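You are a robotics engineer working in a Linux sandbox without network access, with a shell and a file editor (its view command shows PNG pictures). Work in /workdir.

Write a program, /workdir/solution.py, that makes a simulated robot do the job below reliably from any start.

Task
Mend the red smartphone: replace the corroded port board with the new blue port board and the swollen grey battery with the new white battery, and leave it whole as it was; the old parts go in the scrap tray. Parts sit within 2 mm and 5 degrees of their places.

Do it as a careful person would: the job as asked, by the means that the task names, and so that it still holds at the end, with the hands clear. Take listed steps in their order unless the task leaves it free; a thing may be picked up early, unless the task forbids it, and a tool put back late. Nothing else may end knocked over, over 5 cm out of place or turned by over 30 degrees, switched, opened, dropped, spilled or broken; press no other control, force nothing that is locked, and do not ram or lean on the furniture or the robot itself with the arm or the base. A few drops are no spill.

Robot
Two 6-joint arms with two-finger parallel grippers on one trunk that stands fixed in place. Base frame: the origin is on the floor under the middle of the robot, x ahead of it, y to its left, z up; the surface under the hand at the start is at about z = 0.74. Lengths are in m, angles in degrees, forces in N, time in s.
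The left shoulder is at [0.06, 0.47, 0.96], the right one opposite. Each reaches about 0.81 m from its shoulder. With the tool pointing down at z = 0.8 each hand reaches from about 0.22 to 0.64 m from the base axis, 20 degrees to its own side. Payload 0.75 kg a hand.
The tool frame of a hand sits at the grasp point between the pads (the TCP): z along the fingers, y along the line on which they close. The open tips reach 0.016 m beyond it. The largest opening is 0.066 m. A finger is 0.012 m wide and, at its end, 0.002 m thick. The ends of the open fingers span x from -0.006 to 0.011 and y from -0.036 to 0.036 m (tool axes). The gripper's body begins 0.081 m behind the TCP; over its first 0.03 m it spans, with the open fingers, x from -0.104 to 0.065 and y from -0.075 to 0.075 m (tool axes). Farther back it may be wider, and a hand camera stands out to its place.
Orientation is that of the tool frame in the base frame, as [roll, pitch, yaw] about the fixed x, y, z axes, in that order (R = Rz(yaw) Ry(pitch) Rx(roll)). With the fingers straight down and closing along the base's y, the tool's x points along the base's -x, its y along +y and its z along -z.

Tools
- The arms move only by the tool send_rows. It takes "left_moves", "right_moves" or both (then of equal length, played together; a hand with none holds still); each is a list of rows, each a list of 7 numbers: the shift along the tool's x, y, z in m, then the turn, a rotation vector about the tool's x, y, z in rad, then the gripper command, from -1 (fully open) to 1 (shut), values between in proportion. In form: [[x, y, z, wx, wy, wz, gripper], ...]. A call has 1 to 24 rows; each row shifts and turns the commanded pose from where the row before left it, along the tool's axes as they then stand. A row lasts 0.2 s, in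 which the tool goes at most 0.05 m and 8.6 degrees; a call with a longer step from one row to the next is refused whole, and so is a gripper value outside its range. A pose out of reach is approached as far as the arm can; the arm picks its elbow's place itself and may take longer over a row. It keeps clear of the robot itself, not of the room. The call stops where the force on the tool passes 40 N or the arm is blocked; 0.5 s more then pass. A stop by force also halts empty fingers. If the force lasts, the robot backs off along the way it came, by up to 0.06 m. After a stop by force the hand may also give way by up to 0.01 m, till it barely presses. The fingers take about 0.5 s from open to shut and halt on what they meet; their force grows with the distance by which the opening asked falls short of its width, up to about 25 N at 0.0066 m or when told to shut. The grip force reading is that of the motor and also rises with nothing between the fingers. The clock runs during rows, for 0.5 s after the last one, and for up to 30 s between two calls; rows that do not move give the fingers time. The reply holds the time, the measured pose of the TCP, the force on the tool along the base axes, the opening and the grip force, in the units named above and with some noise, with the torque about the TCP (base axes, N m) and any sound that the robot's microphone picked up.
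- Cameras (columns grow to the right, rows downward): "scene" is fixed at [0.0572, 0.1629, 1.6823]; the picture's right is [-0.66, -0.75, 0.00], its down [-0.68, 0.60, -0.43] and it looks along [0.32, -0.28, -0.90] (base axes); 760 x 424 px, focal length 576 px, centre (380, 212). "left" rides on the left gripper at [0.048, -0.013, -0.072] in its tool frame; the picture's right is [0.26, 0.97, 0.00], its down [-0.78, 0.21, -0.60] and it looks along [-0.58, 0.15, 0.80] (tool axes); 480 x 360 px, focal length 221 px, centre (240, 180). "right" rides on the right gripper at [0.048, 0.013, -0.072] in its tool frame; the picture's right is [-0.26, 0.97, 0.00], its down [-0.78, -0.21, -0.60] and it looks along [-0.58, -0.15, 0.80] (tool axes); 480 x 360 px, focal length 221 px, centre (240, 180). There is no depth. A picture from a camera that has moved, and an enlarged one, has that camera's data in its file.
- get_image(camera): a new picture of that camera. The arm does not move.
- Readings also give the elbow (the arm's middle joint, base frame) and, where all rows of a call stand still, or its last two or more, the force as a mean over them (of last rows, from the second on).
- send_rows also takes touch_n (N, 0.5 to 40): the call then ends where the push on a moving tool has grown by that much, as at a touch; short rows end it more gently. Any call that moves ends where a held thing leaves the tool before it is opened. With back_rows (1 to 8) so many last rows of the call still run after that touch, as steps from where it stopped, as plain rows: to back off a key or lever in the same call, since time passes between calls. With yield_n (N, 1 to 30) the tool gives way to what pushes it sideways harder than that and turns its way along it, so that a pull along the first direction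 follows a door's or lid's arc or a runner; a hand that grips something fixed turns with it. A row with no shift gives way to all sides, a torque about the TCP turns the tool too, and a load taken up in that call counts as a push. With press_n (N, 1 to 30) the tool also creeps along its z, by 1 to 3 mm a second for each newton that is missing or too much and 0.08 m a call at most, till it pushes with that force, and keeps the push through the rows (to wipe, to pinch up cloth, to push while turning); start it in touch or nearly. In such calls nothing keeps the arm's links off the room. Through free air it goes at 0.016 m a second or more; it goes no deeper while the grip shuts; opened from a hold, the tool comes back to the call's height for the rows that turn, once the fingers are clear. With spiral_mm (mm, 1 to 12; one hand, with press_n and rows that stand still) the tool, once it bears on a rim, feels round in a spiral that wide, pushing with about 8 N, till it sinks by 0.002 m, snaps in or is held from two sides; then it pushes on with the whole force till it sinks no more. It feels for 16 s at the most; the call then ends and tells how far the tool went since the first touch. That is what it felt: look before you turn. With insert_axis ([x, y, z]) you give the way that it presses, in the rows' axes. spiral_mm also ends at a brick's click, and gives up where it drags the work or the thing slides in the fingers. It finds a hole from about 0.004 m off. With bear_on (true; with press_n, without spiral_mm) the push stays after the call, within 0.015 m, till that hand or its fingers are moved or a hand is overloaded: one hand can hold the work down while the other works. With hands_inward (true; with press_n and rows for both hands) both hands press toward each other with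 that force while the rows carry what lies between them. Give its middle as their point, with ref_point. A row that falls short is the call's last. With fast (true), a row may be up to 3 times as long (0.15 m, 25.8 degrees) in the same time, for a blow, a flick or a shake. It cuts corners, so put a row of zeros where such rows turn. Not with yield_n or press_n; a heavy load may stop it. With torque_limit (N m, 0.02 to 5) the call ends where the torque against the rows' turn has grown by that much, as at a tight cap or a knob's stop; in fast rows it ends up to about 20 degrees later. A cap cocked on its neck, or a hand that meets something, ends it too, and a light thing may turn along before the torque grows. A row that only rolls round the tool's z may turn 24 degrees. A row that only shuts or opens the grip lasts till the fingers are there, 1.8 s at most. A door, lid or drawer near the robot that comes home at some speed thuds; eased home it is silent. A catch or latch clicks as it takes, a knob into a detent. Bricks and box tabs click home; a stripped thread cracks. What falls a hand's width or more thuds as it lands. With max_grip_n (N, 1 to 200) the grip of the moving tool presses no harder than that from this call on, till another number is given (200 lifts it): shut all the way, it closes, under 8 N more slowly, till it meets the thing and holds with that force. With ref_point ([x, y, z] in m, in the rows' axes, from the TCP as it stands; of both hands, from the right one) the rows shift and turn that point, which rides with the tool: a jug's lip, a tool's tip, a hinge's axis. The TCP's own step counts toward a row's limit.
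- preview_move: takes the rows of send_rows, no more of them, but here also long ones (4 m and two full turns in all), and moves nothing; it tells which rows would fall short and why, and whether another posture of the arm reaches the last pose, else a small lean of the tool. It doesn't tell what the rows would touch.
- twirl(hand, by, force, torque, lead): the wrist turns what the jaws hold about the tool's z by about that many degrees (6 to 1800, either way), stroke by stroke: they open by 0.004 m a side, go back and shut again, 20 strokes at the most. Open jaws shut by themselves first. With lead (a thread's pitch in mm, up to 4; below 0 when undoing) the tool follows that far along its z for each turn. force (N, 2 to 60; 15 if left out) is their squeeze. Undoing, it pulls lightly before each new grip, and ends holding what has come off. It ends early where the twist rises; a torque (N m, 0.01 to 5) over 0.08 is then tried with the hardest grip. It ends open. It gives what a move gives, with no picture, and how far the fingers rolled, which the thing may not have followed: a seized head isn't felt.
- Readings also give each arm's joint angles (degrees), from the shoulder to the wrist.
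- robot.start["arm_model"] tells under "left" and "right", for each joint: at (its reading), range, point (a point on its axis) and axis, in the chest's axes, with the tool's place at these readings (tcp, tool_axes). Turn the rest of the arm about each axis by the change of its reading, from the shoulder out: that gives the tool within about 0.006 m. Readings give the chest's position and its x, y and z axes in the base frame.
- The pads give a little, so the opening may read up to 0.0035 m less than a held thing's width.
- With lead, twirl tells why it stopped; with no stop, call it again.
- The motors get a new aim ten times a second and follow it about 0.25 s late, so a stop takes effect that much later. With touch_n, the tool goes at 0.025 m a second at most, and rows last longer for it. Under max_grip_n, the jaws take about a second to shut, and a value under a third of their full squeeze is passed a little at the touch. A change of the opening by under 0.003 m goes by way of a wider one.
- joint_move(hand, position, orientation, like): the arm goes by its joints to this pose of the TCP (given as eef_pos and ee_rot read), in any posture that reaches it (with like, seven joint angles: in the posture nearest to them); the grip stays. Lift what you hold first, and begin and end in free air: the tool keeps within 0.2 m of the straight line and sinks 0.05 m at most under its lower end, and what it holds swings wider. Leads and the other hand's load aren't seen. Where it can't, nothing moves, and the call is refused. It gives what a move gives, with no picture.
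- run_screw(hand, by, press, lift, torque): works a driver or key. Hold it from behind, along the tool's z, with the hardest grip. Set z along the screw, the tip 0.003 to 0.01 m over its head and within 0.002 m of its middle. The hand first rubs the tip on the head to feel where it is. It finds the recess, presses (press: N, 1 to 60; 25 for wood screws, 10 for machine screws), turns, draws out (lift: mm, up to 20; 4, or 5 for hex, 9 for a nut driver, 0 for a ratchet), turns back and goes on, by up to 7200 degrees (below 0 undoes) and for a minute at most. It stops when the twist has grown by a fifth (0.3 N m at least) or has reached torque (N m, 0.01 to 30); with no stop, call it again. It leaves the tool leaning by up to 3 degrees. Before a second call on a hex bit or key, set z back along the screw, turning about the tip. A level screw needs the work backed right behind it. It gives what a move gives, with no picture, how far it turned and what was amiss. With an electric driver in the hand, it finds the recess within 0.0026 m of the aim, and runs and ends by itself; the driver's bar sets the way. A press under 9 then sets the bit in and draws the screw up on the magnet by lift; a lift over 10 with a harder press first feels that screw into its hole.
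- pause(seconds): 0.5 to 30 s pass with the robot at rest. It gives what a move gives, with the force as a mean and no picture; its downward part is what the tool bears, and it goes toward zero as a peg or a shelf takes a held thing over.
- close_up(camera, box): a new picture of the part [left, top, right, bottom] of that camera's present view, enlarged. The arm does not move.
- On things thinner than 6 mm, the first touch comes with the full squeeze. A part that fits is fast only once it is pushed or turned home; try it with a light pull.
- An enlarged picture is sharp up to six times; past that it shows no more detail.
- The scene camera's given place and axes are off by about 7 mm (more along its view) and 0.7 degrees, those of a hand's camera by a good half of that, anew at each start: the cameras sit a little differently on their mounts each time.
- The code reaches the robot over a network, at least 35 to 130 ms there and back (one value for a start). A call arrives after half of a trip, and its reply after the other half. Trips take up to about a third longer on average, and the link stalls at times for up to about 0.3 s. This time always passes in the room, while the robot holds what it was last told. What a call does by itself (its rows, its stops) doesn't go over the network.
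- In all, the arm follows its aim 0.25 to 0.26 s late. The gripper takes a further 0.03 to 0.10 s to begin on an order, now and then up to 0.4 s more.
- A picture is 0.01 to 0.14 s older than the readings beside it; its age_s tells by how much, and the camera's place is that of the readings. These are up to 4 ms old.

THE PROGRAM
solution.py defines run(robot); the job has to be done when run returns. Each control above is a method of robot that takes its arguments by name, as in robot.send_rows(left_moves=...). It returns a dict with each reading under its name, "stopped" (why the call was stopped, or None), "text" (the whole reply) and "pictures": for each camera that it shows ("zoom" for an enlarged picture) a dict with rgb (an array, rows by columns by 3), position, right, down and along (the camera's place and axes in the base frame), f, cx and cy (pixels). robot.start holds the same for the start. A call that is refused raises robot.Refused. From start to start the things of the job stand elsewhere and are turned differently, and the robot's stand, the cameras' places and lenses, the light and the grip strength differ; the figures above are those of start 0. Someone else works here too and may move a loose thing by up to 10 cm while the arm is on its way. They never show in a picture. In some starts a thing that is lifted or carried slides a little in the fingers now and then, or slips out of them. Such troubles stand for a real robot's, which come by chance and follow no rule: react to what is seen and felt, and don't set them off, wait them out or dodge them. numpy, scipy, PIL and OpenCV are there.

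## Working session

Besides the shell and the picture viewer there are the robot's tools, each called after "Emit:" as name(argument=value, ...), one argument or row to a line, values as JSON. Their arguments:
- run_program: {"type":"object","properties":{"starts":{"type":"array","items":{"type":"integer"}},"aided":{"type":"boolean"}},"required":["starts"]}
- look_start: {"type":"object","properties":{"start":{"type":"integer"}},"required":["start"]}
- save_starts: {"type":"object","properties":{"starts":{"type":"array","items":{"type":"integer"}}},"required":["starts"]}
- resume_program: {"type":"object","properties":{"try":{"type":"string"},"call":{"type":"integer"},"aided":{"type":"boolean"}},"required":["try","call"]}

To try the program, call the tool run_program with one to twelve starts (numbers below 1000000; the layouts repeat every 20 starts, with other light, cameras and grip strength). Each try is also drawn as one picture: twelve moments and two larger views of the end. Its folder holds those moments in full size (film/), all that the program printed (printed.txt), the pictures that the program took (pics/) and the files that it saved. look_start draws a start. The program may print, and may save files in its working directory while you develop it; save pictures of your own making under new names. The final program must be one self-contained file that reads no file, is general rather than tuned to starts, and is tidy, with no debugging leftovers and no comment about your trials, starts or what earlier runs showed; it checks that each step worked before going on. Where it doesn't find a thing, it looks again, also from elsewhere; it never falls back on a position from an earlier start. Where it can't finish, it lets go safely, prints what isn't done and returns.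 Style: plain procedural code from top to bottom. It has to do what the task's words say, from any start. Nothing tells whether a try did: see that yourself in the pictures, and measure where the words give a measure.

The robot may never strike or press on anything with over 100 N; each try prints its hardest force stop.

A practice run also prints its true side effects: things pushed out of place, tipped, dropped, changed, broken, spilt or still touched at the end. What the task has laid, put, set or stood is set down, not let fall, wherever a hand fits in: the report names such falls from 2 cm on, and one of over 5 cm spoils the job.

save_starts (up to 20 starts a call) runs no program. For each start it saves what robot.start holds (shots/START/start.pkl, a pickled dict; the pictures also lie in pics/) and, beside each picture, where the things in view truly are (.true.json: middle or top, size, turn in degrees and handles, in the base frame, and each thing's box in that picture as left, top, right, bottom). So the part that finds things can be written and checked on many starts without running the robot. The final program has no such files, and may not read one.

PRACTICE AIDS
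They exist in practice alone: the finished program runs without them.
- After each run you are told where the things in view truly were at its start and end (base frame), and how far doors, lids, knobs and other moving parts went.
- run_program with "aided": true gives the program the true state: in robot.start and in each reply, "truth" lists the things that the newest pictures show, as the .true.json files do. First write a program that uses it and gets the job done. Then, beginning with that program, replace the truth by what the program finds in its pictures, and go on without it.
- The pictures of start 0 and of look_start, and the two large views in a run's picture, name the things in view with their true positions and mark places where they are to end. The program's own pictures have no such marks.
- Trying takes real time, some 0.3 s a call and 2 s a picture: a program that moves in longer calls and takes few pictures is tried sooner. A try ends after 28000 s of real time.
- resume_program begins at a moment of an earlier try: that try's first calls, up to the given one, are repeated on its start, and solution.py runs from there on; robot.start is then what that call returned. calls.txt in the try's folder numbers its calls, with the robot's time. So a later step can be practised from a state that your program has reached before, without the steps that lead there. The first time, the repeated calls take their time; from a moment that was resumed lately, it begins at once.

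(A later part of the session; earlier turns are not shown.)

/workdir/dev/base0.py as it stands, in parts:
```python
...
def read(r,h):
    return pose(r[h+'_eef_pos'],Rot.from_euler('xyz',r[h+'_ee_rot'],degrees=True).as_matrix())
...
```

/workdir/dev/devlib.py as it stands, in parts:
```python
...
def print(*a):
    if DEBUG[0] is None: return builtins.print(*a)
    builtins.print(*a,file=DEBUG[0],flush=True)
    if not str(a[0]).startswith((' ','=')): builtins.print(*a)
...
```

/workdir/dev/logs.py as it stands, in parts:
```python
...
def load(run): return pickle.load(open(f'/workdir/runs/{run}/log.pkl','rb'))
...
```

Emit:
run_program(
  starts=[100,121,147,169,192,206,224,243,259,270,295,317],
)

```text
start 100: the program ran to its end; ended at 367 s after 405 calls; force stops 0; side effects: none; picture: runs/033_start100/film.png
truly, at the start (base frame, m): new blue port board middle [0.308, -0.125, 0.756], turned -90.0 degrees; new white battery middle [0.418, -0.125, 0.757], turned -90.0 degrees; red back cover middle [0.363, 0.0, 0.776], turned -90.0 degrees; scrap tray top [0.398, 0.215, 0.752], turned -90.0 degrees; scrap tray middle [0.398, 0.215, 0.757], turned -90.0 degrees; clamped phone middle [0.363, 0.0, 0.764], turned -90.0 degrees; blue work board middle [0.363, 0.0, 0.747], turned -90.0 degrees; repair leaflet middle [0.653, -0.074, 0.873], turned -87.0 degrees
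truly, at the end (base frame, m): new blue port board middle [0.316, 0.0, 0.774], turned -90.0 degrees; new white battery middle [0.358, 0.0, 0.775], turned -90.0 degrees; black speaker bar middle [0.315, 0.0, 0.778], turned -90.0 degrees; red back cover middle [0.363, 0.0, 0.776], turned -90.0 degrees; corroded port board middle [0.369, 0.216, 0.753], turned -90.0 degrees; swollen grey battery middle [0.411, 0.217, 0.754], turned -90.0 degrees; scrap tray top [0.398, 0.216, 0.752], turned -90.0 degrees; scrap tray middle [0.398, 0.216, 0.757], turned -90.0 degrees; clamped phone middle [0.363, 0.0, 0.764], turned -90.0 degrees; blue work board middle [0.363, 0.0, 0.747], turned -90.0 degrees
trouble with the back cover: the back cover is no longer where it was
the back cover is not where it was; searching
the phone is mended and the old parts are in the scrap tray

start 121: the program ran to its end; ended at 421 s after 439 calls; force stops 0; side effects: none; picture: runs/033_start121/film.png
truly, at the start (base frame, m): new blue port board middle [0.358, -0.125, 0.756], turned -90.0 degrees; new white battery middle [0.468, -0.125, 0.757], turned -90.0 degrees; red back cover middle [0.413, 0.0, 0.776], turned -90.0 degrees; scrap tray top [0.448, 0.215, 0.752], turned -90.0 degrees; scrap tray middle [0.448, 0.215, 0.757], turned -90.0 degrees; clamped phone middle [0.413, 0.0, 0.764], turned -90.0 degrees; blue work board middle [0.413, 0.0, 0.747], turned -90.0 degrees; repair leaflet middle [0.719, 0.018, 0.873], turned -96.0 degrees
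truly, at the end (base frame, m): new blue port board middle [0.365, -0.001, 0.774], turned -90.0 degrees; black speaker bar middle [0.365, -0.001, 0.778], turned -90.0 degrees; red back cover middle [0.413, 0.0, 0.776], turned -89.0 degrees; corroded port board middle [0.418, 0.216, 0.753], turned -90.0 degrees; swollen grey battery middle [0.462, 0.219, 0.754], turned -91.0 degrees; scrap tray top [0.448, 0.22, 0.752], turned -91.0 degrees; scrap tray middle [0.448, 0.22, 0.757], turned -91.0 degrees; clamped phone middle [0.413, 0.0, 0.764], turned -90.0 degrees; blue work board middle [0.413, 0.0, 0.747], turned -90.0 degrees
trouble with the speaker bar: stopped in row 5 (left hand): the held thing left the tool; the commanded pose is now the measured one
the phone is mended and the old parts are in the scrap tray

start 147: the program ran to its end; ended at 390 s after 422 calls; force stops 0; side effects: none; picture: runs/033_start147/film.png
truly, at the start (base frame, m): new blue port board middle [0.408, -0.125, 0.756], turned -90.0 degrees; new white battery middle [0.518, -0.125, 0.757], turned -90.0 degrees; red back cover middle [0.463, 0.0, 0.776], turned -90.0 degrees; scrap tray top [0.498, 0.215, 0.752], turned -90.0 degrees; scrap tray middle [0.498, 0.215, 0.757], turned -90.0 degrees; clamped phone middle [0.463, 0.0, 0.764], turned -90.0 degrees; blue work board middle [0.463, 0.0, 0.747], turned -90.0 degrees; repair leaflet middle [0.721, 0.113, 0.873], turned -91.0 degrees
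truly, at the end (base frame, m): new blue port board middle [0.415, 0.0, 0.774], turned -90.0 degrees; black speaker bar middle [0.416, 0.0, 0.778], turned -90.0 degrees; red back cover middle [0.463, 0.0, 0.776], turned -90.0 degrees; corroded port board middle [0.469, 0.215, 0.753], turned -91.0 degrees; swollen grey battery middle [0.514, 0.215, 0.754], turned -90.0 degrees; scrap tray top [0.498, 0.215, 0.752], turned -90.0 degrees; scrap tray middle [0.498, 0.215, 0.757], turned -90.0 degrees; clamped phone middle [0.463, 0.0, 0.764], turned -90.0 degrees; blue work board middle [0.463, 0.0, 0.747], turned -90.0 degrees
the phone is mended and the old parts are in the scrap tray

start 169: the program ran to its end; ended at 463 s after 486 calls; force stops 0; side effects: none; picture: runs/033_start169/film.png
truly, at the start (base frame, m): new blue port board middle [0.358, -0.225, 0.756], turned -90.0 degrees; new white battery middle [0.468, -0.225, 0.757], turned -90.0 degrees; red back cover middle [0.413, -0.1, 0.776], turned -90.0 degrees; scrap tray top [0.448, 0.115, 0.752], turned -90.0 degrees; scrap tray middle [0.448, 0.115, 0.757], turned -90.0 degrees; clamped phone middle [0.413, -0.1, 0.764], turned -90.0 degrees; blue work board middle [0.413, -0.1, 0.747], turned -90.0 degrees; repair leaflet middle [0.674, -0.16, 0.873], turned -91.0 degrees
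truly, at the end (base frame, m): red back cover middle [0.413, -0.1, 0.776], turned -90.0 degrees; corroded port board middle [0.42, 0.113, 0.753], turned -90.0 degrees; swollen grey battery middle [0.462, 0.113, 0.754], turned -90.0 degrees; scrap tray top [0.448, 0.114, 0.752], turned -90.0 degrees; clamped phone middle [0.413, -0.1, 0.764], turned -90.0 degrees; blue work board middle [0.413, -0.1, 0.747], turned -90.0 degrees; scrap tray middle [0.448, 0.114, 0.757], turned -90.0 degrees
trouble with the corroded port board: the corroded port board is no longer where it was
the corroded port board is not where it was; searching
the phone is mended and the old parts are in the scrap tray

start 192: the program ran to its end; ended at 347 s after 368 calls; force stops 0; side effects: none; picture: runs/033_start192/film.png
truly, at the start (base frame, m): new blue port board middle [0.358, -0.175, 0.756], turned -90.0 degrees; new white battery middle [0.468, -0.175, 0.757], turned -90.0 degrees; red back cover middle [0.413, -0.05, 0.776], turned -90.0 degrees; scrap tray top [0.448, 0.165, 0.752], turned -90.0 degrees; scrap tray middle [0.448, 0.165, 0.757], turned -90.0 degrees; clamped phone middle [0.413, -0.05, 0.764], turned -90.0 degrees; blue work board middle [0.413, -0.05, 0.747], turned -90.0 degrees; repair leaflet middle [0.667, -0.014, 0.873], turned -90.0 degrees
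truly, at the end (base frame, m): red back cover middle [0.413, -0.05, 0.776], turned -90.0 degrees; corroded port board middle [0.418, 0.166, 0.753], turned -90.0 degrees; swollen grey battery middle [0.463, 0.163, 0.754], turned -90.0 degrees; scrap tray top [0.448, 0.165, 0.752], turned -90.0 degrees; scrap tray middle [0.448, 0.165, 0.757], turned -90.0 degrees; clamped phone middle [0.413, -0.05, 0.764], turned -90.0 degrees; blue work board middle [0.413, -0.05, 0.747], turned -90.0 degrees
the phone is mended and the old parts are in the scrap tray

start 206: the program ran to its end; ended at 420 s after 459 calls; force stops 0; side effects: none; picture: runs/033_start206/film.png
truly, at the start (base frame, m): new blue port board middle [0.308, -0.225, 0.756], turned -90.0 degrees; new white battery middle [0.418, -0.225, 0.757], turned -90.0 degrees; red back cover middle [0.363, -0.1, 0.776], turned -90.0 degrees; scrap tray top [0.398, 0.115, 0.752], turned -90.0 degrees; clamped phone middle [0.363, -0.1, 0.764], turned -90.0 degrees; scrap tray middle [0.398, 0.115, 0.757], turned -90.0 degrees; blue work board middle [0.363, -0.1, 0.747], turned -90.0 degrees; repair leaflet middle [0.644, -0.183, 0.873], turned -94.0 degrees
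truly, at the end (base frame, m): red back cover middle [0.363, -0.1, 0.776], turned -90.0 degrees; corroded port board middle [0.367, 0.118, 0.753], turned -91.0 degrees; swollen grey battery middle [0.411, 0.119, 0.754], turned -91.0 degrees; scrap tray top [0.397, 0.119, 0.752], turned -91.0 degrees; clamped phone middle [0.363, -0.1, 0.764], turned -90.0 degrees; scrap tray middle [0.397, 0.119, 0.757], turned -91.0 degrees; blue work board middle [0.363, -0.1, 0.747], turned -90.0 degrees; repair leaflet middle [0.644, -0.183, 0.873], turned -94.0 degrees
trouble with the speaker bar: stopped in row 5 (right hand): the held thing left the tool; the commanded pose is now the measured one
trouble with the corroded port board: the fingers did not get down beside the corroded port board
the phone is mended and the old parts are in the scrap tray

start 224: the program ran to its end; ended at 416 s after 443 calls; force stops 0; side effects: none; picture: runs/033_start224/film.png
truly, at the start (base frame, m): new blue port board middle [0.308, -0.175, 0.756], turned -90.0 degrees; new white battery middle [0.418, -0.175, 0.757], turned -90.0 degrees; red back cover middle [0.363, -0.05, 0.776], turned -90.0 degrees; scrap tray top [0.398, 0.165, 0.752], turned -90.0 degrees; scrap tray middle [0.398, 0.165, 0.757], turned -90.0 degrees; clamped phone middle [0.363, -0.05, 0.764], turned -90.0 degrees; blue work board middle [0.363, -0.05, 0.747], turned -90.0 degrees; repair leaflet middle [0.661, -0.037, 0.873], turned -90.0 degrees
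truly, at the end (base frame, m): red back cover middle [0.363, -0.05, 0.776], turned -90.0 degrees; corroded port board middle [0.367, 0.166, 0.753], turned -90.0 degrees; swollen grey battery middle [0.413, 0.165, 0.754], turned -90.0 degrees; scrap tray top [0.398, 0.165, 0.752], turned -90.0 degrees; scrap tray middle [0.398, 0.165, 0.757], turned -90.0 degrees; clamped phone middle [0.363, -0.05, 0.764], turned -90.0 degrees; blue work board middle [0.363, -0.05, 0.747], turned -90.0 degrees
trouble with the speaker bar: the fingers did not get down beside the speaker bar
the back cover is not where it was; searching
the phone is mended and the old parts are in the scrap tray

start 243: the program ran to its end; ended at 364 s after 407 calls; force stops 0; side effects: none; picture: runs/033_start243/film.png
truly, at the start (base frame, m): new blue port board middle [0.308, -0.125, 0.756], turned -90.0 degrees; new white battery middle [0.418, -0.125, 0.757], turned -90.0 degrees; red back cover middle [0.363, 0.0, 0.776], turned -90.0 degrees; scrap tray top [0.398, 0.215, 0.752], turned -90.0 degrees; scrap tray middle [0.398, 0.215, 0.757], turned -90.0 degrees; clamped phone middle [0.363, 0.0, 0.764], turned -90.0 degrees; blue work board middle [0.363, 0.0, 0.747], turned -90.0 degrees; repair leaflet middle [0.657, -0.024, 0.873], turned -93.0 degrees
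truly, at the end (base frame, m): new blue port board middle [0.315, 0.0, 0.774], turned -90.0 degrees; black speaker bar middle [0.315, 0.0, 0.778], turned -90.0 degrees; red back cover middle [0.363, 0.0, 0.776], turned -90.0 degrees; corroded port board middle [0.368, 0.214, 0.753], turned -90.0 degrees; swollen grey battery middle [0.412, 0.214, 0.754], turned -90.0 degrees; scrap tray top [0.398, 0.216, 0.752], turned -90.0 degrees; scrap tray middle [0.398, 0.216, 0.757], turned -90.0 degrees; clamped phone middle [0.363, 0.0, 0.764], turned -90.0 degrees; blue work board middle [0.363, 0.0, 0.747], turned -90.0 degrees
the phone is mended and the old parts are in the scrap tray

start 259: the program ran to its end; ended at 394 s after 413 calls; force stops 0; side effects: none; picture: runs/033_start259/film.png
truly, at the start (base frame, m): new blue port board middle [0.408, -0.125, 0.756], turned -90.0 degrees; new white battery middle [0.518, -0.125, 0.757], turned -90.0 degrees; red back cover middle [0.463, 0.0, 0.776], turned -90.0 degrees; scrap tray top [0.498, 0.215, 0.752], turned -90.0 degrees; scrap tray middle [0.498, 0.215, 0.757], turned -90.0 degrees; clamped phone middle [0.463, 0.0, 0.764], turned -90.0 degrees; blue work board middle [0.463, 0.0, 0.747], turned -90.0 degrees; repair leaflet middle [0.762, 0.043, 0.873], turned -79.0 degrees
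truly, at the end (base frame, m): new blue port board middle [0.415, 0.0, 0.774], turned -90.0 degrees; black speaker bar middle [0.415, 0.0, 0.778], turned -90.0 degrees; red back cover middle [0.463, 0.0, 0.776], turned -90.0 degrees; corroded port board middle [0.467, 0.217, 0.753], turned -90.0 degrees; swollen grey battery middle [0.512, 0.218, 0.754], turned -91.0 degrees; scrap tray top [0.497, 0.22, 0.752], turned -90.0 degrees; scrap tray middle [0.497, 0.22, 0.757], turned -90.0 degrees; clamped phone middle [0.463, 0.0, 0.764], turned -90.0 degrees; blue work board middle [0.463, 0.0, 0.747], turned -90.0 degrees
the phone is mended and the old parts are in the scrap tray

start 270: the program ran to its end; ended at 426 s after 459 calls; force stops 0; side effects: none; picture: runs/033_start270/film.png
truly, at the start (base frame, m): new blue port board middle [0.308, -0.225, 0.756], turned -90.0 degrees; new white battery middle [0.418, -0.225, 0.757], turned -90.0 degrees; red back cover middle [0.363, -0.1, 0.776], turned -90.0 degrees; scrap tray top [0.398, 0.115, 0.752], turned -90.0 degrees; scrap tray middle [0.398, 0.115, 0.757], turned -90.0 degrees; clamped phone middle [0.363, -0.1, 0.764], turned -90.0 degrees; blue work board middle [0.363, -0.1, 0.747], turned -90.0 degrees; repair leaflet middle [0.656, -0.081, 0.873], turned -79.0 degrees
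truly, at the end (base frame, m): red back cover middle [0.363, -0.1, 0.776], turned -90.0 degrees; corroded port board middle [0.368, 0.113, 0.753], turned -90.0 degrees; swollen grey battery middle [0.412, 0.115, 0.754], turned -90.0 degrees; scrap tray top [0.398, 0.115, 0.752], turned -90.0 degrees; clamped phone middle [0.363, -0.1, 0.764], turned -90.0 degrees; scrap tray middle [0.398, 0.115, 0.757], turned -90.0 degrees; blue work board middle [0.363, -0.1, 0.747], turned -90.0 degrees
the phone is mended and the old parts are in the scrap tray

start 295: the program ran to its end; ended at 376 s after 402 calls; force stops 0; side effects: none; picture: runs/033_start295/film.png
truly, at the start (base frame, m): new blue port board middle [0.308, -0.125, 0.756], turned -90.0 degrees; new white battery middle [0.418, -0.125, 0.757], turned -90.0 degrees; red back cover middle [0.363, 0.0, 0.776], turned -90.0 degrees; scrap tray top [0.398, 0.215, 0.752], turned -90.0 degrees; scrap tray middle [0.398, 0.215, 0.757], turned -90.0 degrees; clamped phone middle [0.363, 0.0, 0.764], turned -90.0 degrees; blue work board middle [0.363, 0.0, 0.747], turned -90.0 degrees; repair leaflet middle [0.652, -0.005, 0.873], turned -98.0 degrees
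truly, at the end (base frame, m): new blue port board middle [0.315, -0.001, 0.774], turned -90.0 degrees; black speaker bar middle [0.316, 0.0, 0.778], turned -90.0 degrees; red back cover middle [0.363, 0.0, 0.776], turned -90.0 degrees; corroded port board middle [0.368, 0.217, 0.753], turned -91.0 degrees; swollen grey battery middle [0.412, 0.218, 0.754], turned -91.0 degrees; scrap tray top [0.398, 0.219, 0.752], turned -91.0 degrees; scrap tray middle [0.398, 0.219, 0.757], turned -91.0 degrees; clamped phone middle [0.363, 0.0, 0.764], turned -90.0 degrees; blue work board middle [0.363, 0.0, 0.747], turned -90.0 degrees
the phone is mended and the old parts are in the scrap tray

start 317: the program ran to its end; ended at 356 s after 392 calls; force stops 0; side effects: none; picture: runs/033_start317/film.png
truly, at the start (base frame, m): new blue port board middle [0.308, -0.175, 0.756], turned -90.0 degrees; new white battery middle [0.418, -0.175, 0.757], turned -90.0 degrees; red back cover middle [0.363, -0.05, 0.776], turned -90.0 degrees; scrap tray top [0.398, 0.165, 0.752], turned -90.0 degrees; scrap tray middle [0.398, 0.165, 0.757], turned -90.0 degrees; clamped phone middle [0.363, -0.05, 0.764], turned -90.0 degrees; blue work board middle [0.363, -0.05, 0.747], turned -90.0 degrees; repair leaflet middle [0.667, -0.007, 0.873], turned -75.0 degrees
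truly, at the end (base frame, m): red back cover middle [0.363, -0.05, 0.776], turned -90.0 degrees; corroded port board middle [0.367, 0.166, 0.753], turned -90.0 degrees; swollen grey battery middle [0.413, 0.165, 0.754], turned -90.0 degrees; scrap tray top [0.398, 0.165, 0.752], turned -90.0 degrees; scrap tray middle [0.398, 0.165, 0.757], turned -90.0 degrees; clamped phone middle [0.363, -0.05, 0.764], turned -90.0 degrees; blue work board middle [0.363, -0.05, 0.747], turned -90.0 degrees
the back cover is not where it was; searching
the phone is mended and the old parts are in the scrap tray
```

```bash
cd /workdir; ls runs/033_start121 runs/033_start121/film; ls runs/033_start121/pics | wc -l; ls runs/033_start121/pics | tail -30 | tr '\n' ' '; tail -5 runs/033_start121/calls.txt | cut -c1-200; cat dev/ends.py; grep -n "left the tool" -B6 -A12 runs/033_start121/calls.txt | cut -c1-170
```

```text
runs/033_start121:
calls.txt
film
film.png
pics
printed.txt
solution.py

runs/033_start121/film:
00_0s.png
01_24s.png
02_46s.png
03_70s.png
04_92s.png
05_116s.png
06_146s.png
07_182s.png
08_226s.png
09_281s.png
10_348s.png
11_421s.png
324
429_right.json 429_right.png 430_zoom.json 430_zoom.png 431_zoom.json 431_zoom.png 454_right.json 454_right.png 455_zoom.json 455_zoom.png 456_zoom.json 456_zoom.png 458_right.json 458_right.png 459_zoom.json 459_zoom.png 460_zoom.json 460_zoom.png 464_right.json 464_right.png 465_zoom.json 465_zoom.png 466_zoom.json 466_zoom.png 478_right.json 478_right.png 479_zoom.json 479_zoom.png 480_zoom.json 480_zoom.png 435 417.0 s get_image
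436 417.2 s close_up
437 417.3 s close_up
438 418.9 s send_rows
439 421.2 s joint_move
from logs import *
for run in sys.argv[1:]:
    L=load(run);n=0
    for i,e in enumerate(L):
        if e['kind']!='measure': continue
        if i+1<len(L) and L[i+1]['kind']=='measure' and L[i+1]['n']==e['n'] and L[i+1]['thing']==e['thing'] and L[i+1]['good']==e['good']: continue
        args=e['args'];th=e['thing']
        if args[:3]==(0,0,1): args=(0,0,0)+(((0,12),) if th=='phone' else ())
        elif th=='phone' and args[:3]==(12,8,3): args=(12,8,3,(20,12))
        else: args=args[:3]
        try: a,t,v,r=replay(e,args=args)
        except AttributeError as x: continue
        n+=1;S=getattr(a,'seen',None)
        if (r is not None)!=e['ok'] or (r is not None and np.linalg.norm(gap(r,e['pose'])[:3])>0.7):
            print(run,i,th,e['state']['held'],'was',e['ok'],e['good'],round(e['share'],2),show_pose(e['pose']),'now',r is not None,S and (S.good,round(S.share,2),show_pose(S.place)))
    print(run,n)
```

View /workdir/runs/033_start121/film.png

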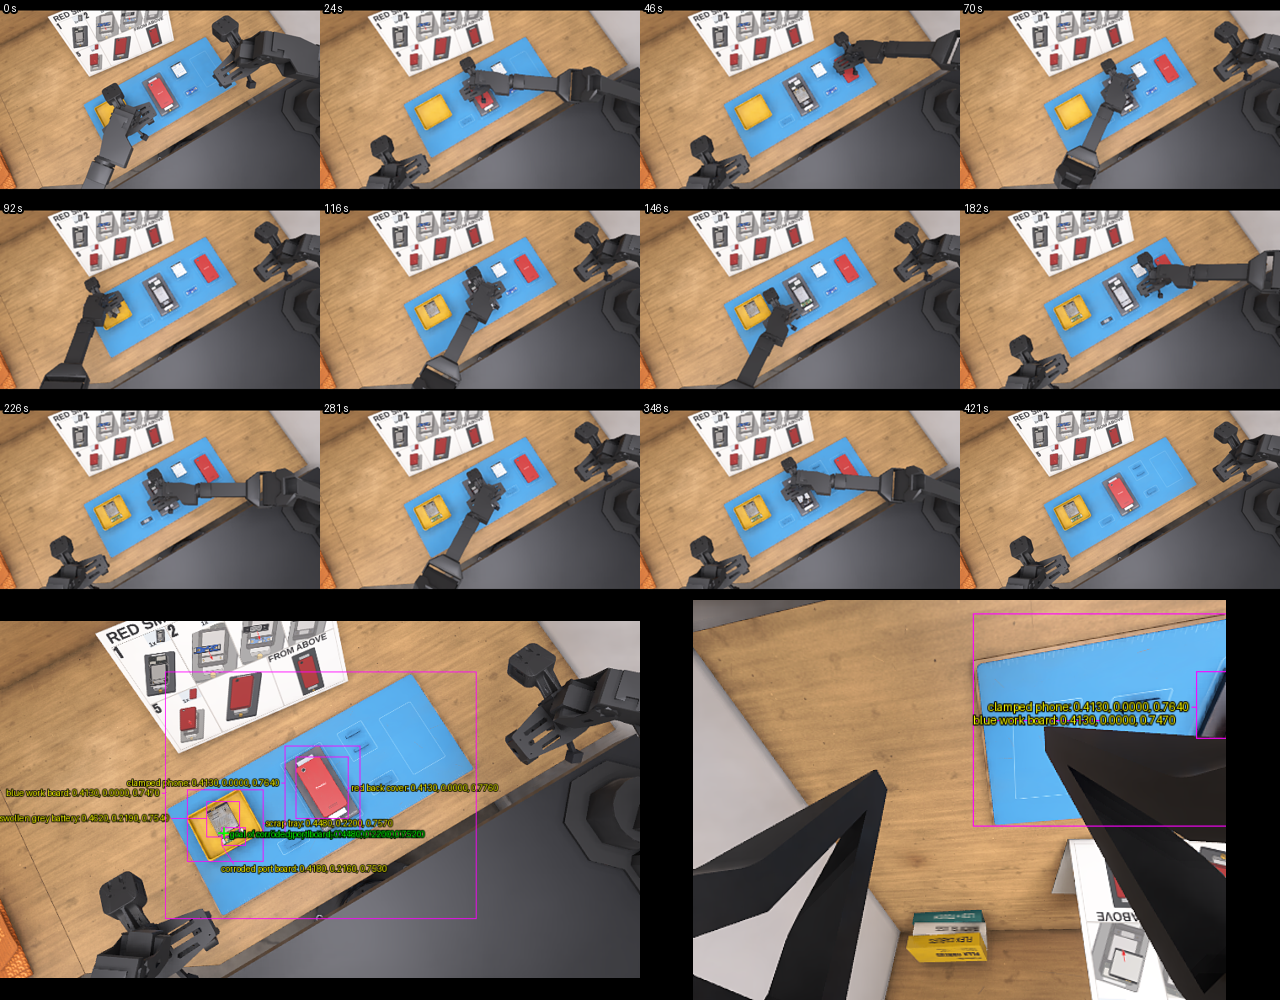

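```bash
cd /workdir; cat > dev/inside.py <<'E'
import sys,glob,json,os,re,cv2,numpy as np
ims=[]
for run in sorted(glob.glob(f'/workdir/runs/{sys.argv[1]}_start*'),key=lambda r:int(r.split('start')[1])):
    P=sorted(glob.glob(run+'/pics/*.json'),key=lambda p:int(os.path.basename(p).split('_')[0]))
    P=[p for p in P if 'scene' not in p and 'true' not in p]
    pos=np.array([json.load(open(p))['position'] for p in P]);end=pos[-1]
    far=[i for i in range(len(P)) if np.hypot(*(pos[i]-end)[:2])>0.11]
    i=far[-1]
    while np.hypot(*(pos[i]-end)[:2])>0.03: i-=1
    while 'zoom' not in P[i] or 'zoom' not in P[i-1]: i-=1
    im=cv2.imread(P[i-1].replace('.json','.png'));im=(255*(im/255)**0.7).astype('u1')
    cv2.putText(im,os.path.basename(run)+' '+os.path.basename(P[i-1])[:3],(4,16),0,0.55,(0,255,255),2);ims.append(im)
while len(ims)%4: ims.append(ims[0]*0)
cv2.imwrite('/workdir/pics/inside.png',np.vstack([np.hstack(ims[i:i+4]) for i in range(0,len(ims),4)]))
E
python3 dev/inside.py 033
```

```text
(no output)
```

View /workdir/pics/inside.png

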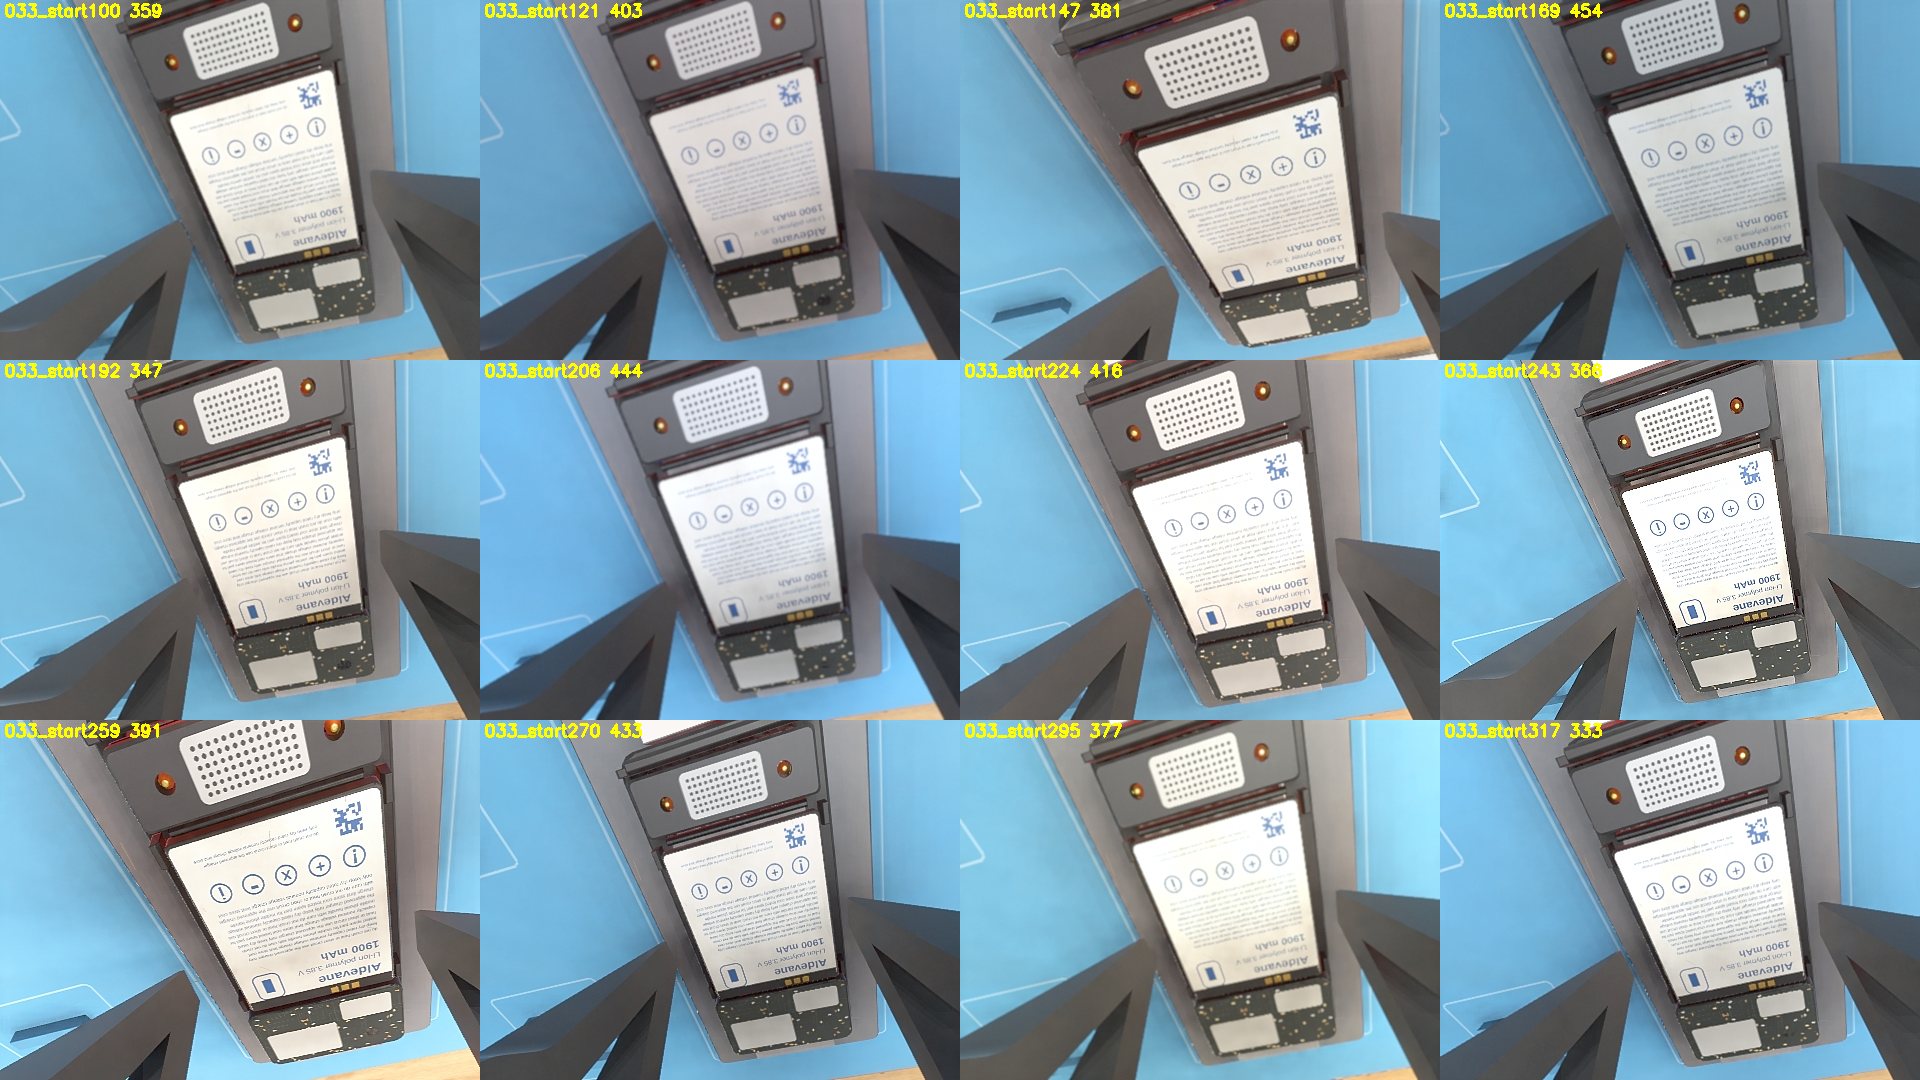

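```bash
cd /workdir; cat > dev/around.py <<'E'
import sys,glob,json,os,re,cv2,numpy as np
run=sys.argv[1];lo,hi=int(sys.argv[2]),int(sys.argv[3])
P=sorted(glob.glob(f'/workdir/runs/{run}/pics/*.png'),key=lambda p:int(os.path.basename(p).split('_')[0]))
P=[p for p in P if lo<=int(os.path.basename(p).split('_')[0])<=hi and (len(sys.argv)<5 or sys.argv[4] in p)]
ims=[]
for p in P:
    im=cv2.imread(p);im=cv2.resize((255*(im/255)**0.7).astype('u1'),(400,300));j=json.load(open(p.replace('.png','.json')))
    cv2.putText(im,os.path.basename(p)[:-4]+' '+str(np.round(np.array(j['position'])*1000).astype(int)),(4,16),0,0.5,(0,255,255),2);ims.append(im)
while len(ims)%5: ims.append(ims[0]*0)
cv2.imwrite('/workdir/pics/a.png',np.vstack([np.hstack(ims[i:i+5]) for i in range(0,len(ims),5)]))
E
grep -n joint_move runs/033_start121/calls.txt runs/033_start206/calls.txt; sed -n 100,150p runs/033_start121/calls.txt | tr '\n' ';'; ls runs/033_start121/pics | grep png | tr '\n' ' ' | cut -c1-1500
```

```text
runs/033_start121/calls.txt:1:1 1.5 s joint_move
runs/033_start121/calls.txt:2:2 3.2 s joint_move
runs/033_start121/calls.txt:53:53 51.7 s joint_move
runs/033_start121/calls.txt:121:121 116.6 s joint_move
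runs/033_start121/calls.txt:190:190 179.1 s joint_move
runs/033_start121/calls.txt:246:246 236.1 s joint_move
runs/033_start121/calls.txt:317:317 305.9 s joint_move
runs/033_start121/calls.txt:439:439 421.2 s joint_move
runs/033_start206/calls.txt:1:1 2.2 s joint_move
runs/033_start206/calls.txt:2:2 3.6 s joint_move
runs/033_start206/calls.txt:79:79 72.7 s joint_move
runs/033_start206/calls.txt:129:129 117.7 s joint_move
runs/033_start206/calls.txt:142:142 132.8 s joint_move
runs/033_start206/calls.txt:208:208 195.6 s joint_move
runs/033_start206/calls.txt:228:228 218.9 s joint_move
runs/033_start206/calls.txt:266:266 252.0 s joint_move
runs/033_start206/calls.txt:459:459 420.2 s joint_move
100 95.4 s get_image;101 95.5 s close_up;102 97.2 s send_rows;103 98.1 s send_rows;104 98.2 s get_image;105 98.4 s close_up;106 101.2 s send_rows;107 101.2 s get_image;108 101.4 s close_up;109 103.0 s send_rows;110 104.4 s send_rows;111 104.5 s get_image;112 104.7 s close_up;113 105.9 s send_rows;114 106.9 s send_rows;115 107.9 s send_rows;116 109.5 s send_rows;117 111.1 s send_rows;118 112.6 s send_rows;119 114.2 s send_rows;120 115.8 s send_rows;121 116.6 s joint_move;122 117.8 s send_rows;123 117.9 s get_image;124 118.1 s close_up;125 119.2 s pause;126 119.2 s get_image;127 119.4 s close_up;128 121.1 s send_rows;129 122.5 s send_rows;130 122.6 s get_image;131 122.8 s close_up;132 123.8 s send_rows;133 125.0 s send_rows;134 126.6 s send_rows;135 127.8 s send_rows;136 129.4 s send_rows;137 131.0 s send_rows;138 132.0 s send_rows;139 133.0 s send_rows;140 133.1 s get_image;141 133.2 s close_up;142 135.1 s send_rows;143 135.1 s get_image;144 136.8 s send_rows;145 136.9 s get_image;146 137.0 s close_up;147 138.0 s send_rows;148 139.4 s send_rows;149 140.4 s send_rows;150 141.8 s send_rows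;000_left.png 000_right.png 000_scene.png 005_right.png 006_zoom.png 008_right.png 010_right.png 013_right.png 015_right.png 017_right.png 018_right.png 019_zoom.png 020_zoom.png 023_right.png 024_zoom.png 025_zoom.png 028_right.png 030_right.png 031_zoom.png 032_zoom.png 045_right.png 048_right.png 051_right.png 058_right.png 059_zoom.png 064_left.png 067_left.png 069_left.png 071_left.png 072_left.png 073_zoom.png 074_zoom.png 077_left.png 078_zoom.png 079_zoom.png 082_left.png 083_zoom.png 084_zoom.png 098_left.png 099_zoom.png 102_left.png 103_zoom.png 106_left.png 108_left.png 109_zoom.png 116_left.png 117_zoom.png 121_left.png 122_zoom.png 124_left.png 125_zoom.png 129_left.png 130_zoom.png 143_left.png 144_zoom.png 146_left.png 147_zoom.png 151_left.png 152_zoom.png 162_left.png 163_zoom.png 165_left.png 168_left.png 169_zoom.png 175_left.png 176_zoom.png 180_left.png 181_zoom.png 184_left.png 185_zoom.png 192_left.png 193_zoom.png 197_left.png 198_zoom.png 200_left.png 202_left.png 203_zoom.png 210_left.png 211_zoom.png 214_left.png 215_zoom.png 220_right.png 221_zoom.png 224_right.png 225_zoom.png 233_right.png 234_zoom.png 237_right.png 239_right.png 241_right.png 242_zoom.png 266_right.png 267_zoom.png 270_right.png 271_zoom.png 275_right.png 276_zoom.png 281_left.png 282_zoom.png 285_left.png 286_zoom.png 288_left.png 289_zoom.png 299_left.png 300_zoom.png 303_left.png 305_left.png 307_left.png 308_zoom.png 330_left.png 331_zoom.png 333_left.png 334_zoom.png 338_le
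```

```bash
cd /workdir; python3 dev/around.py 033_start121 121 169; cp pics/a.png pics/b.png; sed -n 105,150p runs/033_start206/calls.txt | tr '\n' ';'; ls runs/033_start206/pics | grep png | tr '\n' ' ' | cut -c500-1300
```

```text
105 97.5 s get_image;106 97.6 s close_up;107 99.3 s send_rows;108 101.1 s send_rows;109 101.1 s get_image;110 101.2 s close_up;111 102.2 s send_rows;112 102.2 s get_image;113 104.0 s send_rows;114 104.0 s get_image;115 104.1 s close_up;116 105.1 s send_rows;117 106.1 s send_rows;118 107.4 s send_rows;119 108.4 s send_rows;120 109.9 s send_rows;121 111.7 s send_rows;122 111.7 s get_image;123 111.8 s close_up;124 113.2 s send_rows;125 114.2 s send_rows;126 114.2 s get_image;127 114.3 s close_up;128 116.0 s send_rows;129 117.7 s joint_move;130 120.7 s send_rows;131 120.7 s get_image;132 120.9 s close_up;133 123.0 s send_rows;134 124.4 s send_rows;135 124.4 s get_image;136 124.6 s close_up;137 126.2 s send_rows;138 127.7 s send_rows;139 129.2 s send_rows;140 130.8 s send_rows;141 132.1 s send_rows;142 132.8 s joint_move;143 133.8 s send_rows;144 133.8 s get_image;145 134.0 s close_up;146 136.6 s send_rows;147 138.0 s send_rows;148 138.0 s get_image;149 138.2 s close_up;150 139.7 s send_rows;ng 087_right.png 088_zoom.png 093_left.png 096_left.png 098_left.png 100_left.png 101_left.png 102_zoom.png 103_zoom.png 106_left.png 107_zoom.png 110_left.png 111_zoom.png 121_left.png 122_zoom.png 125_left.png 127_zoom.png 129_left.png 131_left.png 132_zoom.png 140_left.png 141_zoom.png 145_left.png 146_zoom.png 151_right.png 152_zoom.png 155_right.png 156_zoom.png 165_right.png 166_zoom.png 170_right.png 171_zoom.png 181_right.png 182_zoom.png 184_right.png 187_right.png 188_zoom.png 195_right.png 196_zoom.png 200_right.png 201_zoom.png 203_right.png 204_zoom.png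 207_right.png 208_zoom.png 220_right.png 221_zoom.png 223_right.png 225_right.png 226_zoom.png 233_right.png 234_zoom.png 238_left.png 239_zoom.png 243_left.png 244_zoom.png 260_left.png 261_zoom.png 264_left.png 265_zoom.png 27
```

View /workdir/pics/b.png

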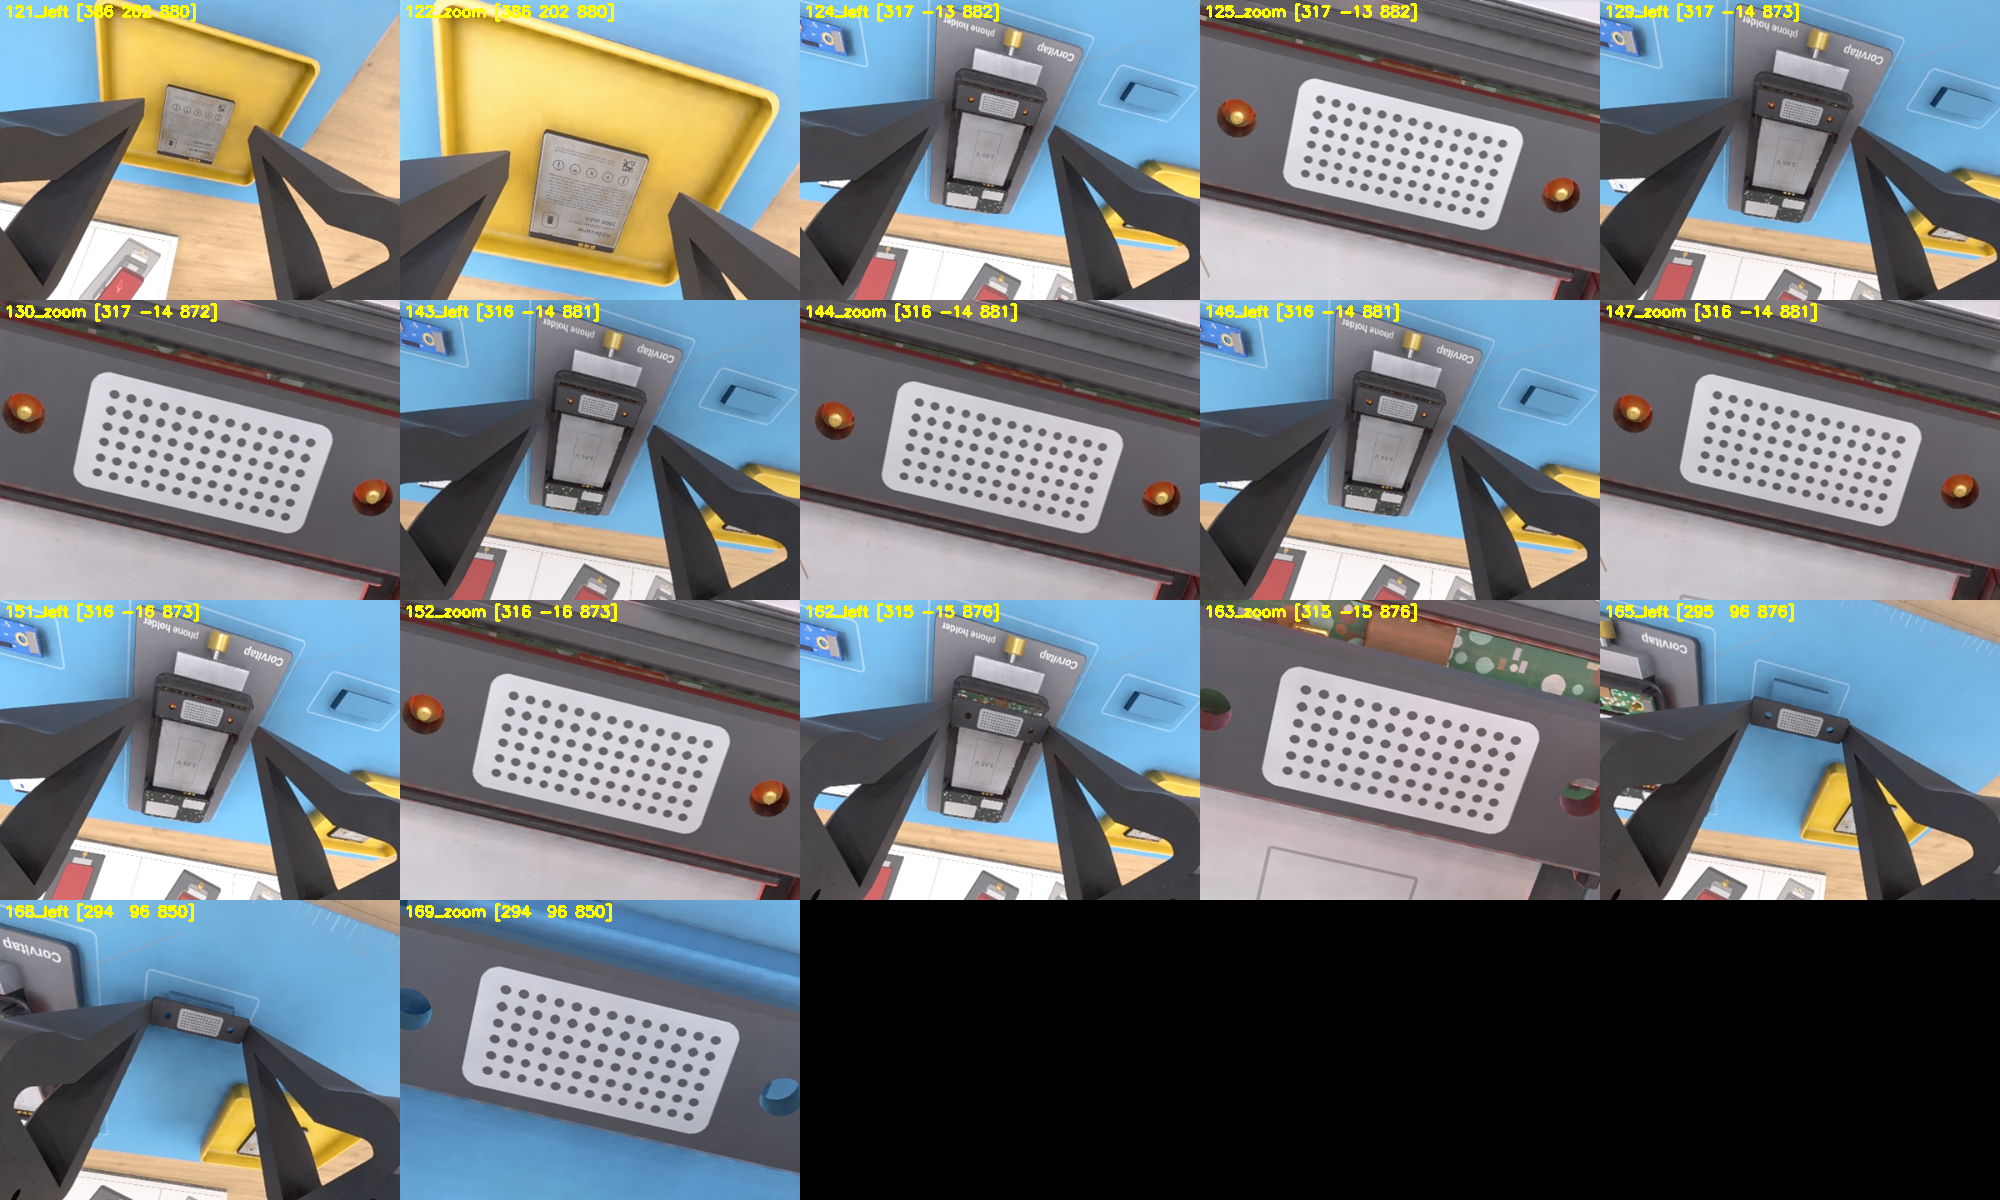

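```bash
cd /workdir; for r in 017 018 019 023 025 026 027 029 030 031 032 033; do n=$(ls -d runs/${r}_start* | wc -l); echo "$r n=$n: $(grep -l 'speaker bar: stopped' runs/${r}_start*/printed.txt | tr '\n' ' ')"; done; python3 - <<'E'
import glob,re
for f in sorted(glob.glob('runs/0[1-3]*_start*/debug.txt')):
    if int(f.split('/')[1][:3])<17: continue
    L=open(f).read().split('\n');cur=None
    for i,l in enumerate(L):
        if l.startswith('== '): cur=l
        if l.startswith('trouble with the speaker') and 'aside' in cur: print(f.split('/')[1],cur,'|',l[28:90],'|',L[i-2][:50])
E
python3 dev/around.py 033_start206 151 188 right
```

```text
017 n=8: 
018 n=8: runs/018_start32/printed.txt 
019 n=12: runs/019_start55/printed.txt 
023 n=6: runs/023_start59/printed.txt 
025 n=12: 
026 n=6: 
027 n=6: 
029 n=6: 
030 n=6: 
031 n=4: 
032 n=3: 
033 n=12: runs/033_start121/printed.txt runs/033_start206/printed.txt 
017_start33 == c97 speaker bar aside | : the fingers did not close on the speaker bar |    m43 c104 phone  True 263 1.0 [-0.05  0.27  0.16
017_start33 == c112 speaker bar aside | : the fingers did not close on the speaker bar |    m49 c118 phone  True 264 1.0 [-0.09 -0.22  0.02
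017_start33 == c128 speaker bar aside | : test drop |   picked c145 [-1.28 -0.15  0.56] 50.9
017_start46 == c168 speaker bar aside | : test drop |   picked c186 [-0.57  0.23  0.63] 50.8
018_start32 == c99 speaker bar aside | : test drop |   picked c121 [-0.58 -0.16  1.71] 51.3
018_start32 == c126 speaker bar aside | : stopped in row 5 (left hand): the held thing left the tool;  |    m54 c141 speaker bar  True 84 1.0 [-67.16  87.4
018_start32 == c149 speaker bar aside | : the speaker bar was not found |    m82 c174 speaker bar  False 0 0.0 [ 84.46  27.3
018_start32 == c176 speaker bar aside | : the speaker bar was not found |    m113 c209 speaker bar  False 9 0.22 [  6.6   35
018_start32 == c210 speaker bar aside | : the speaker bar was not found |    m142 c238 speaker bar  False 64 0.76 [-82.24 -1
018_start32 == c239 speaker bar aside | : the speaker bar was not found |    m171 c265 speaker bar  False 61 0.81 [-74.35  -
018_start32 == c266 speaker bar aside | : the speaker bar was not found |    m200 c294 speaker bar  False 0 0.0 [-53.84  -2.
018_start32 == c295 speaker bar aside | : the speaker bar was not found |    m230 c323 speaker bar  False 0 0.0 [-55.76  -1.
018_start32 == c344 speaker bar aside | : the fingers did not close on the speaker bar |   hold c349 right lean 8 open 63 way (0, -2.0) Fal
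018_start32 == c361 speaker bar aside | : no hand gets to the speaker bar |    l270 c383 right True 105 0.97 jump [ 0.56 -0.91
018_start32 == c385 speaker bar aside | : no hand gets to the speaker bar | == c385 speaker bar aside
018_start32 == c389 speaker bar aside | : no hand gets to the speaker bar | == c389 speaker bar aside
018_start32 == c394 speaker bar aside | : no hand gets to the speaker bar | == c394 speaker bar aside
018_start32 == c398 speaker bar aside | : no hand gets to the speaker bar | == c398 speaker bar aside
018_start32 == c402 speaker bar aside | : no hand gets to the speaker bar | == c402 speaker bar aside
018_start36 == c98 speaker bar aside | : test drop |   picked c121 [-0.02 -0.15  0.45] 51.1
018_start36 == c127 speaker bar aside | : the fingers did not close on the speaker bar |   hold c130 left lean 12 open 63 way (0, 0) False 
018_start36 == c147 speaker bar aside | : the fingers did not close on the speaker bar |   hold c150 left lean 12 open 63 way (0, -4) False
018_start36 == c166 speaker bar aside | : the fingers did not close on the speaker bar |   hold c169 left lean 12 open 63 way (0, -2.0) Fal
018_start36 == c183 speaker bar aside | : the speaker bar is no longer where it was |    m64 c192 phone  True 123 0.9 [-0.28  0.25 -1.15
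018_start41 == c161 speaker bar aside | : test drop |   picked c177 [-0.6  -0.21  0.33] 50.8
019_start55 == c106 speaker bar aside | : stopped in row 6 (left hand): the held thing left the tool;  |   picked c127 [ 0.39 -0.16  0.31] 50.9
023_start52 == c100 speaker bar aside | : the speaker bar is no longer where it was |    m44 c110 phone  True 185 0.74 [-3.7  -0.73  1.9
026_start64 == c100 speaker bar aside | : the fingers did not get down beside the speaker bar |    m43 c107 phone  True 253 0.99 [ 0.05  0.25  0.0
027_start87 == c143 speaker bar aside | : the fingers did not get down beside the speaker bar |    m64 c150 phone  True 263 1.0 [-0.13 -0.15  0.02
029_start64 == c181 speaker bar aside | : test drop |   picked c200 [ 0.48 -0.2   0.5 ] 50.9
029_start64 == c205 speaker bar aside | : the fingers did not get down beside the speaker bar |   hold c214 left lean 0 open 63 way (0, 0) True [0
029_start87 == c172 speaker bar aside | : the fingers did not get down beside the speaker bar |    m67 c179 phone  True 263 1.0 [ 0.08  0.21  0.04
029_start87 == c194 speaker bar aside | : test drop |   picked c209 [-0.47 -0.16  0.13] 50.7
029_start90 == c227 speaker bar aside | : test drop |   picked c244 [-0.55  0.18  0.28] 50.9
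030_start87 == c171 speaker bar aside | : test drop |   picked c191 [ 0.63 -0.17  0.11] 51.0
031_start79 == c212 speaker bar aside | : the fingers did not close squarely on the speaker bar |    m88 c219 speaker bar  True 84 1.0 [-100.37  109
031_start79 == c283 speaker bar aside | : the fingers did not close squarely on the speaker bar |    m112 c290 speaker bar  True 84 1.0 [-99.64 109.
031_start79 == c332 speaker bar aside | : the fingers did not close squarely on the speaker bar |    m129 c342 speaker bar  True 84 1.0 [-100.03  10
031_start79 == c352 speaker bar aside | : the fingers did not close squarely on the speaker bar |    m133 c359 speaker bar  True 84 1.0 [-99.7  108.
031_start79 == c398 speaker bar aside | : the fingers did not close squarely on the speaker bar |    m147 c405 speaker bar  True 84 1.0 [-100.3   11
```

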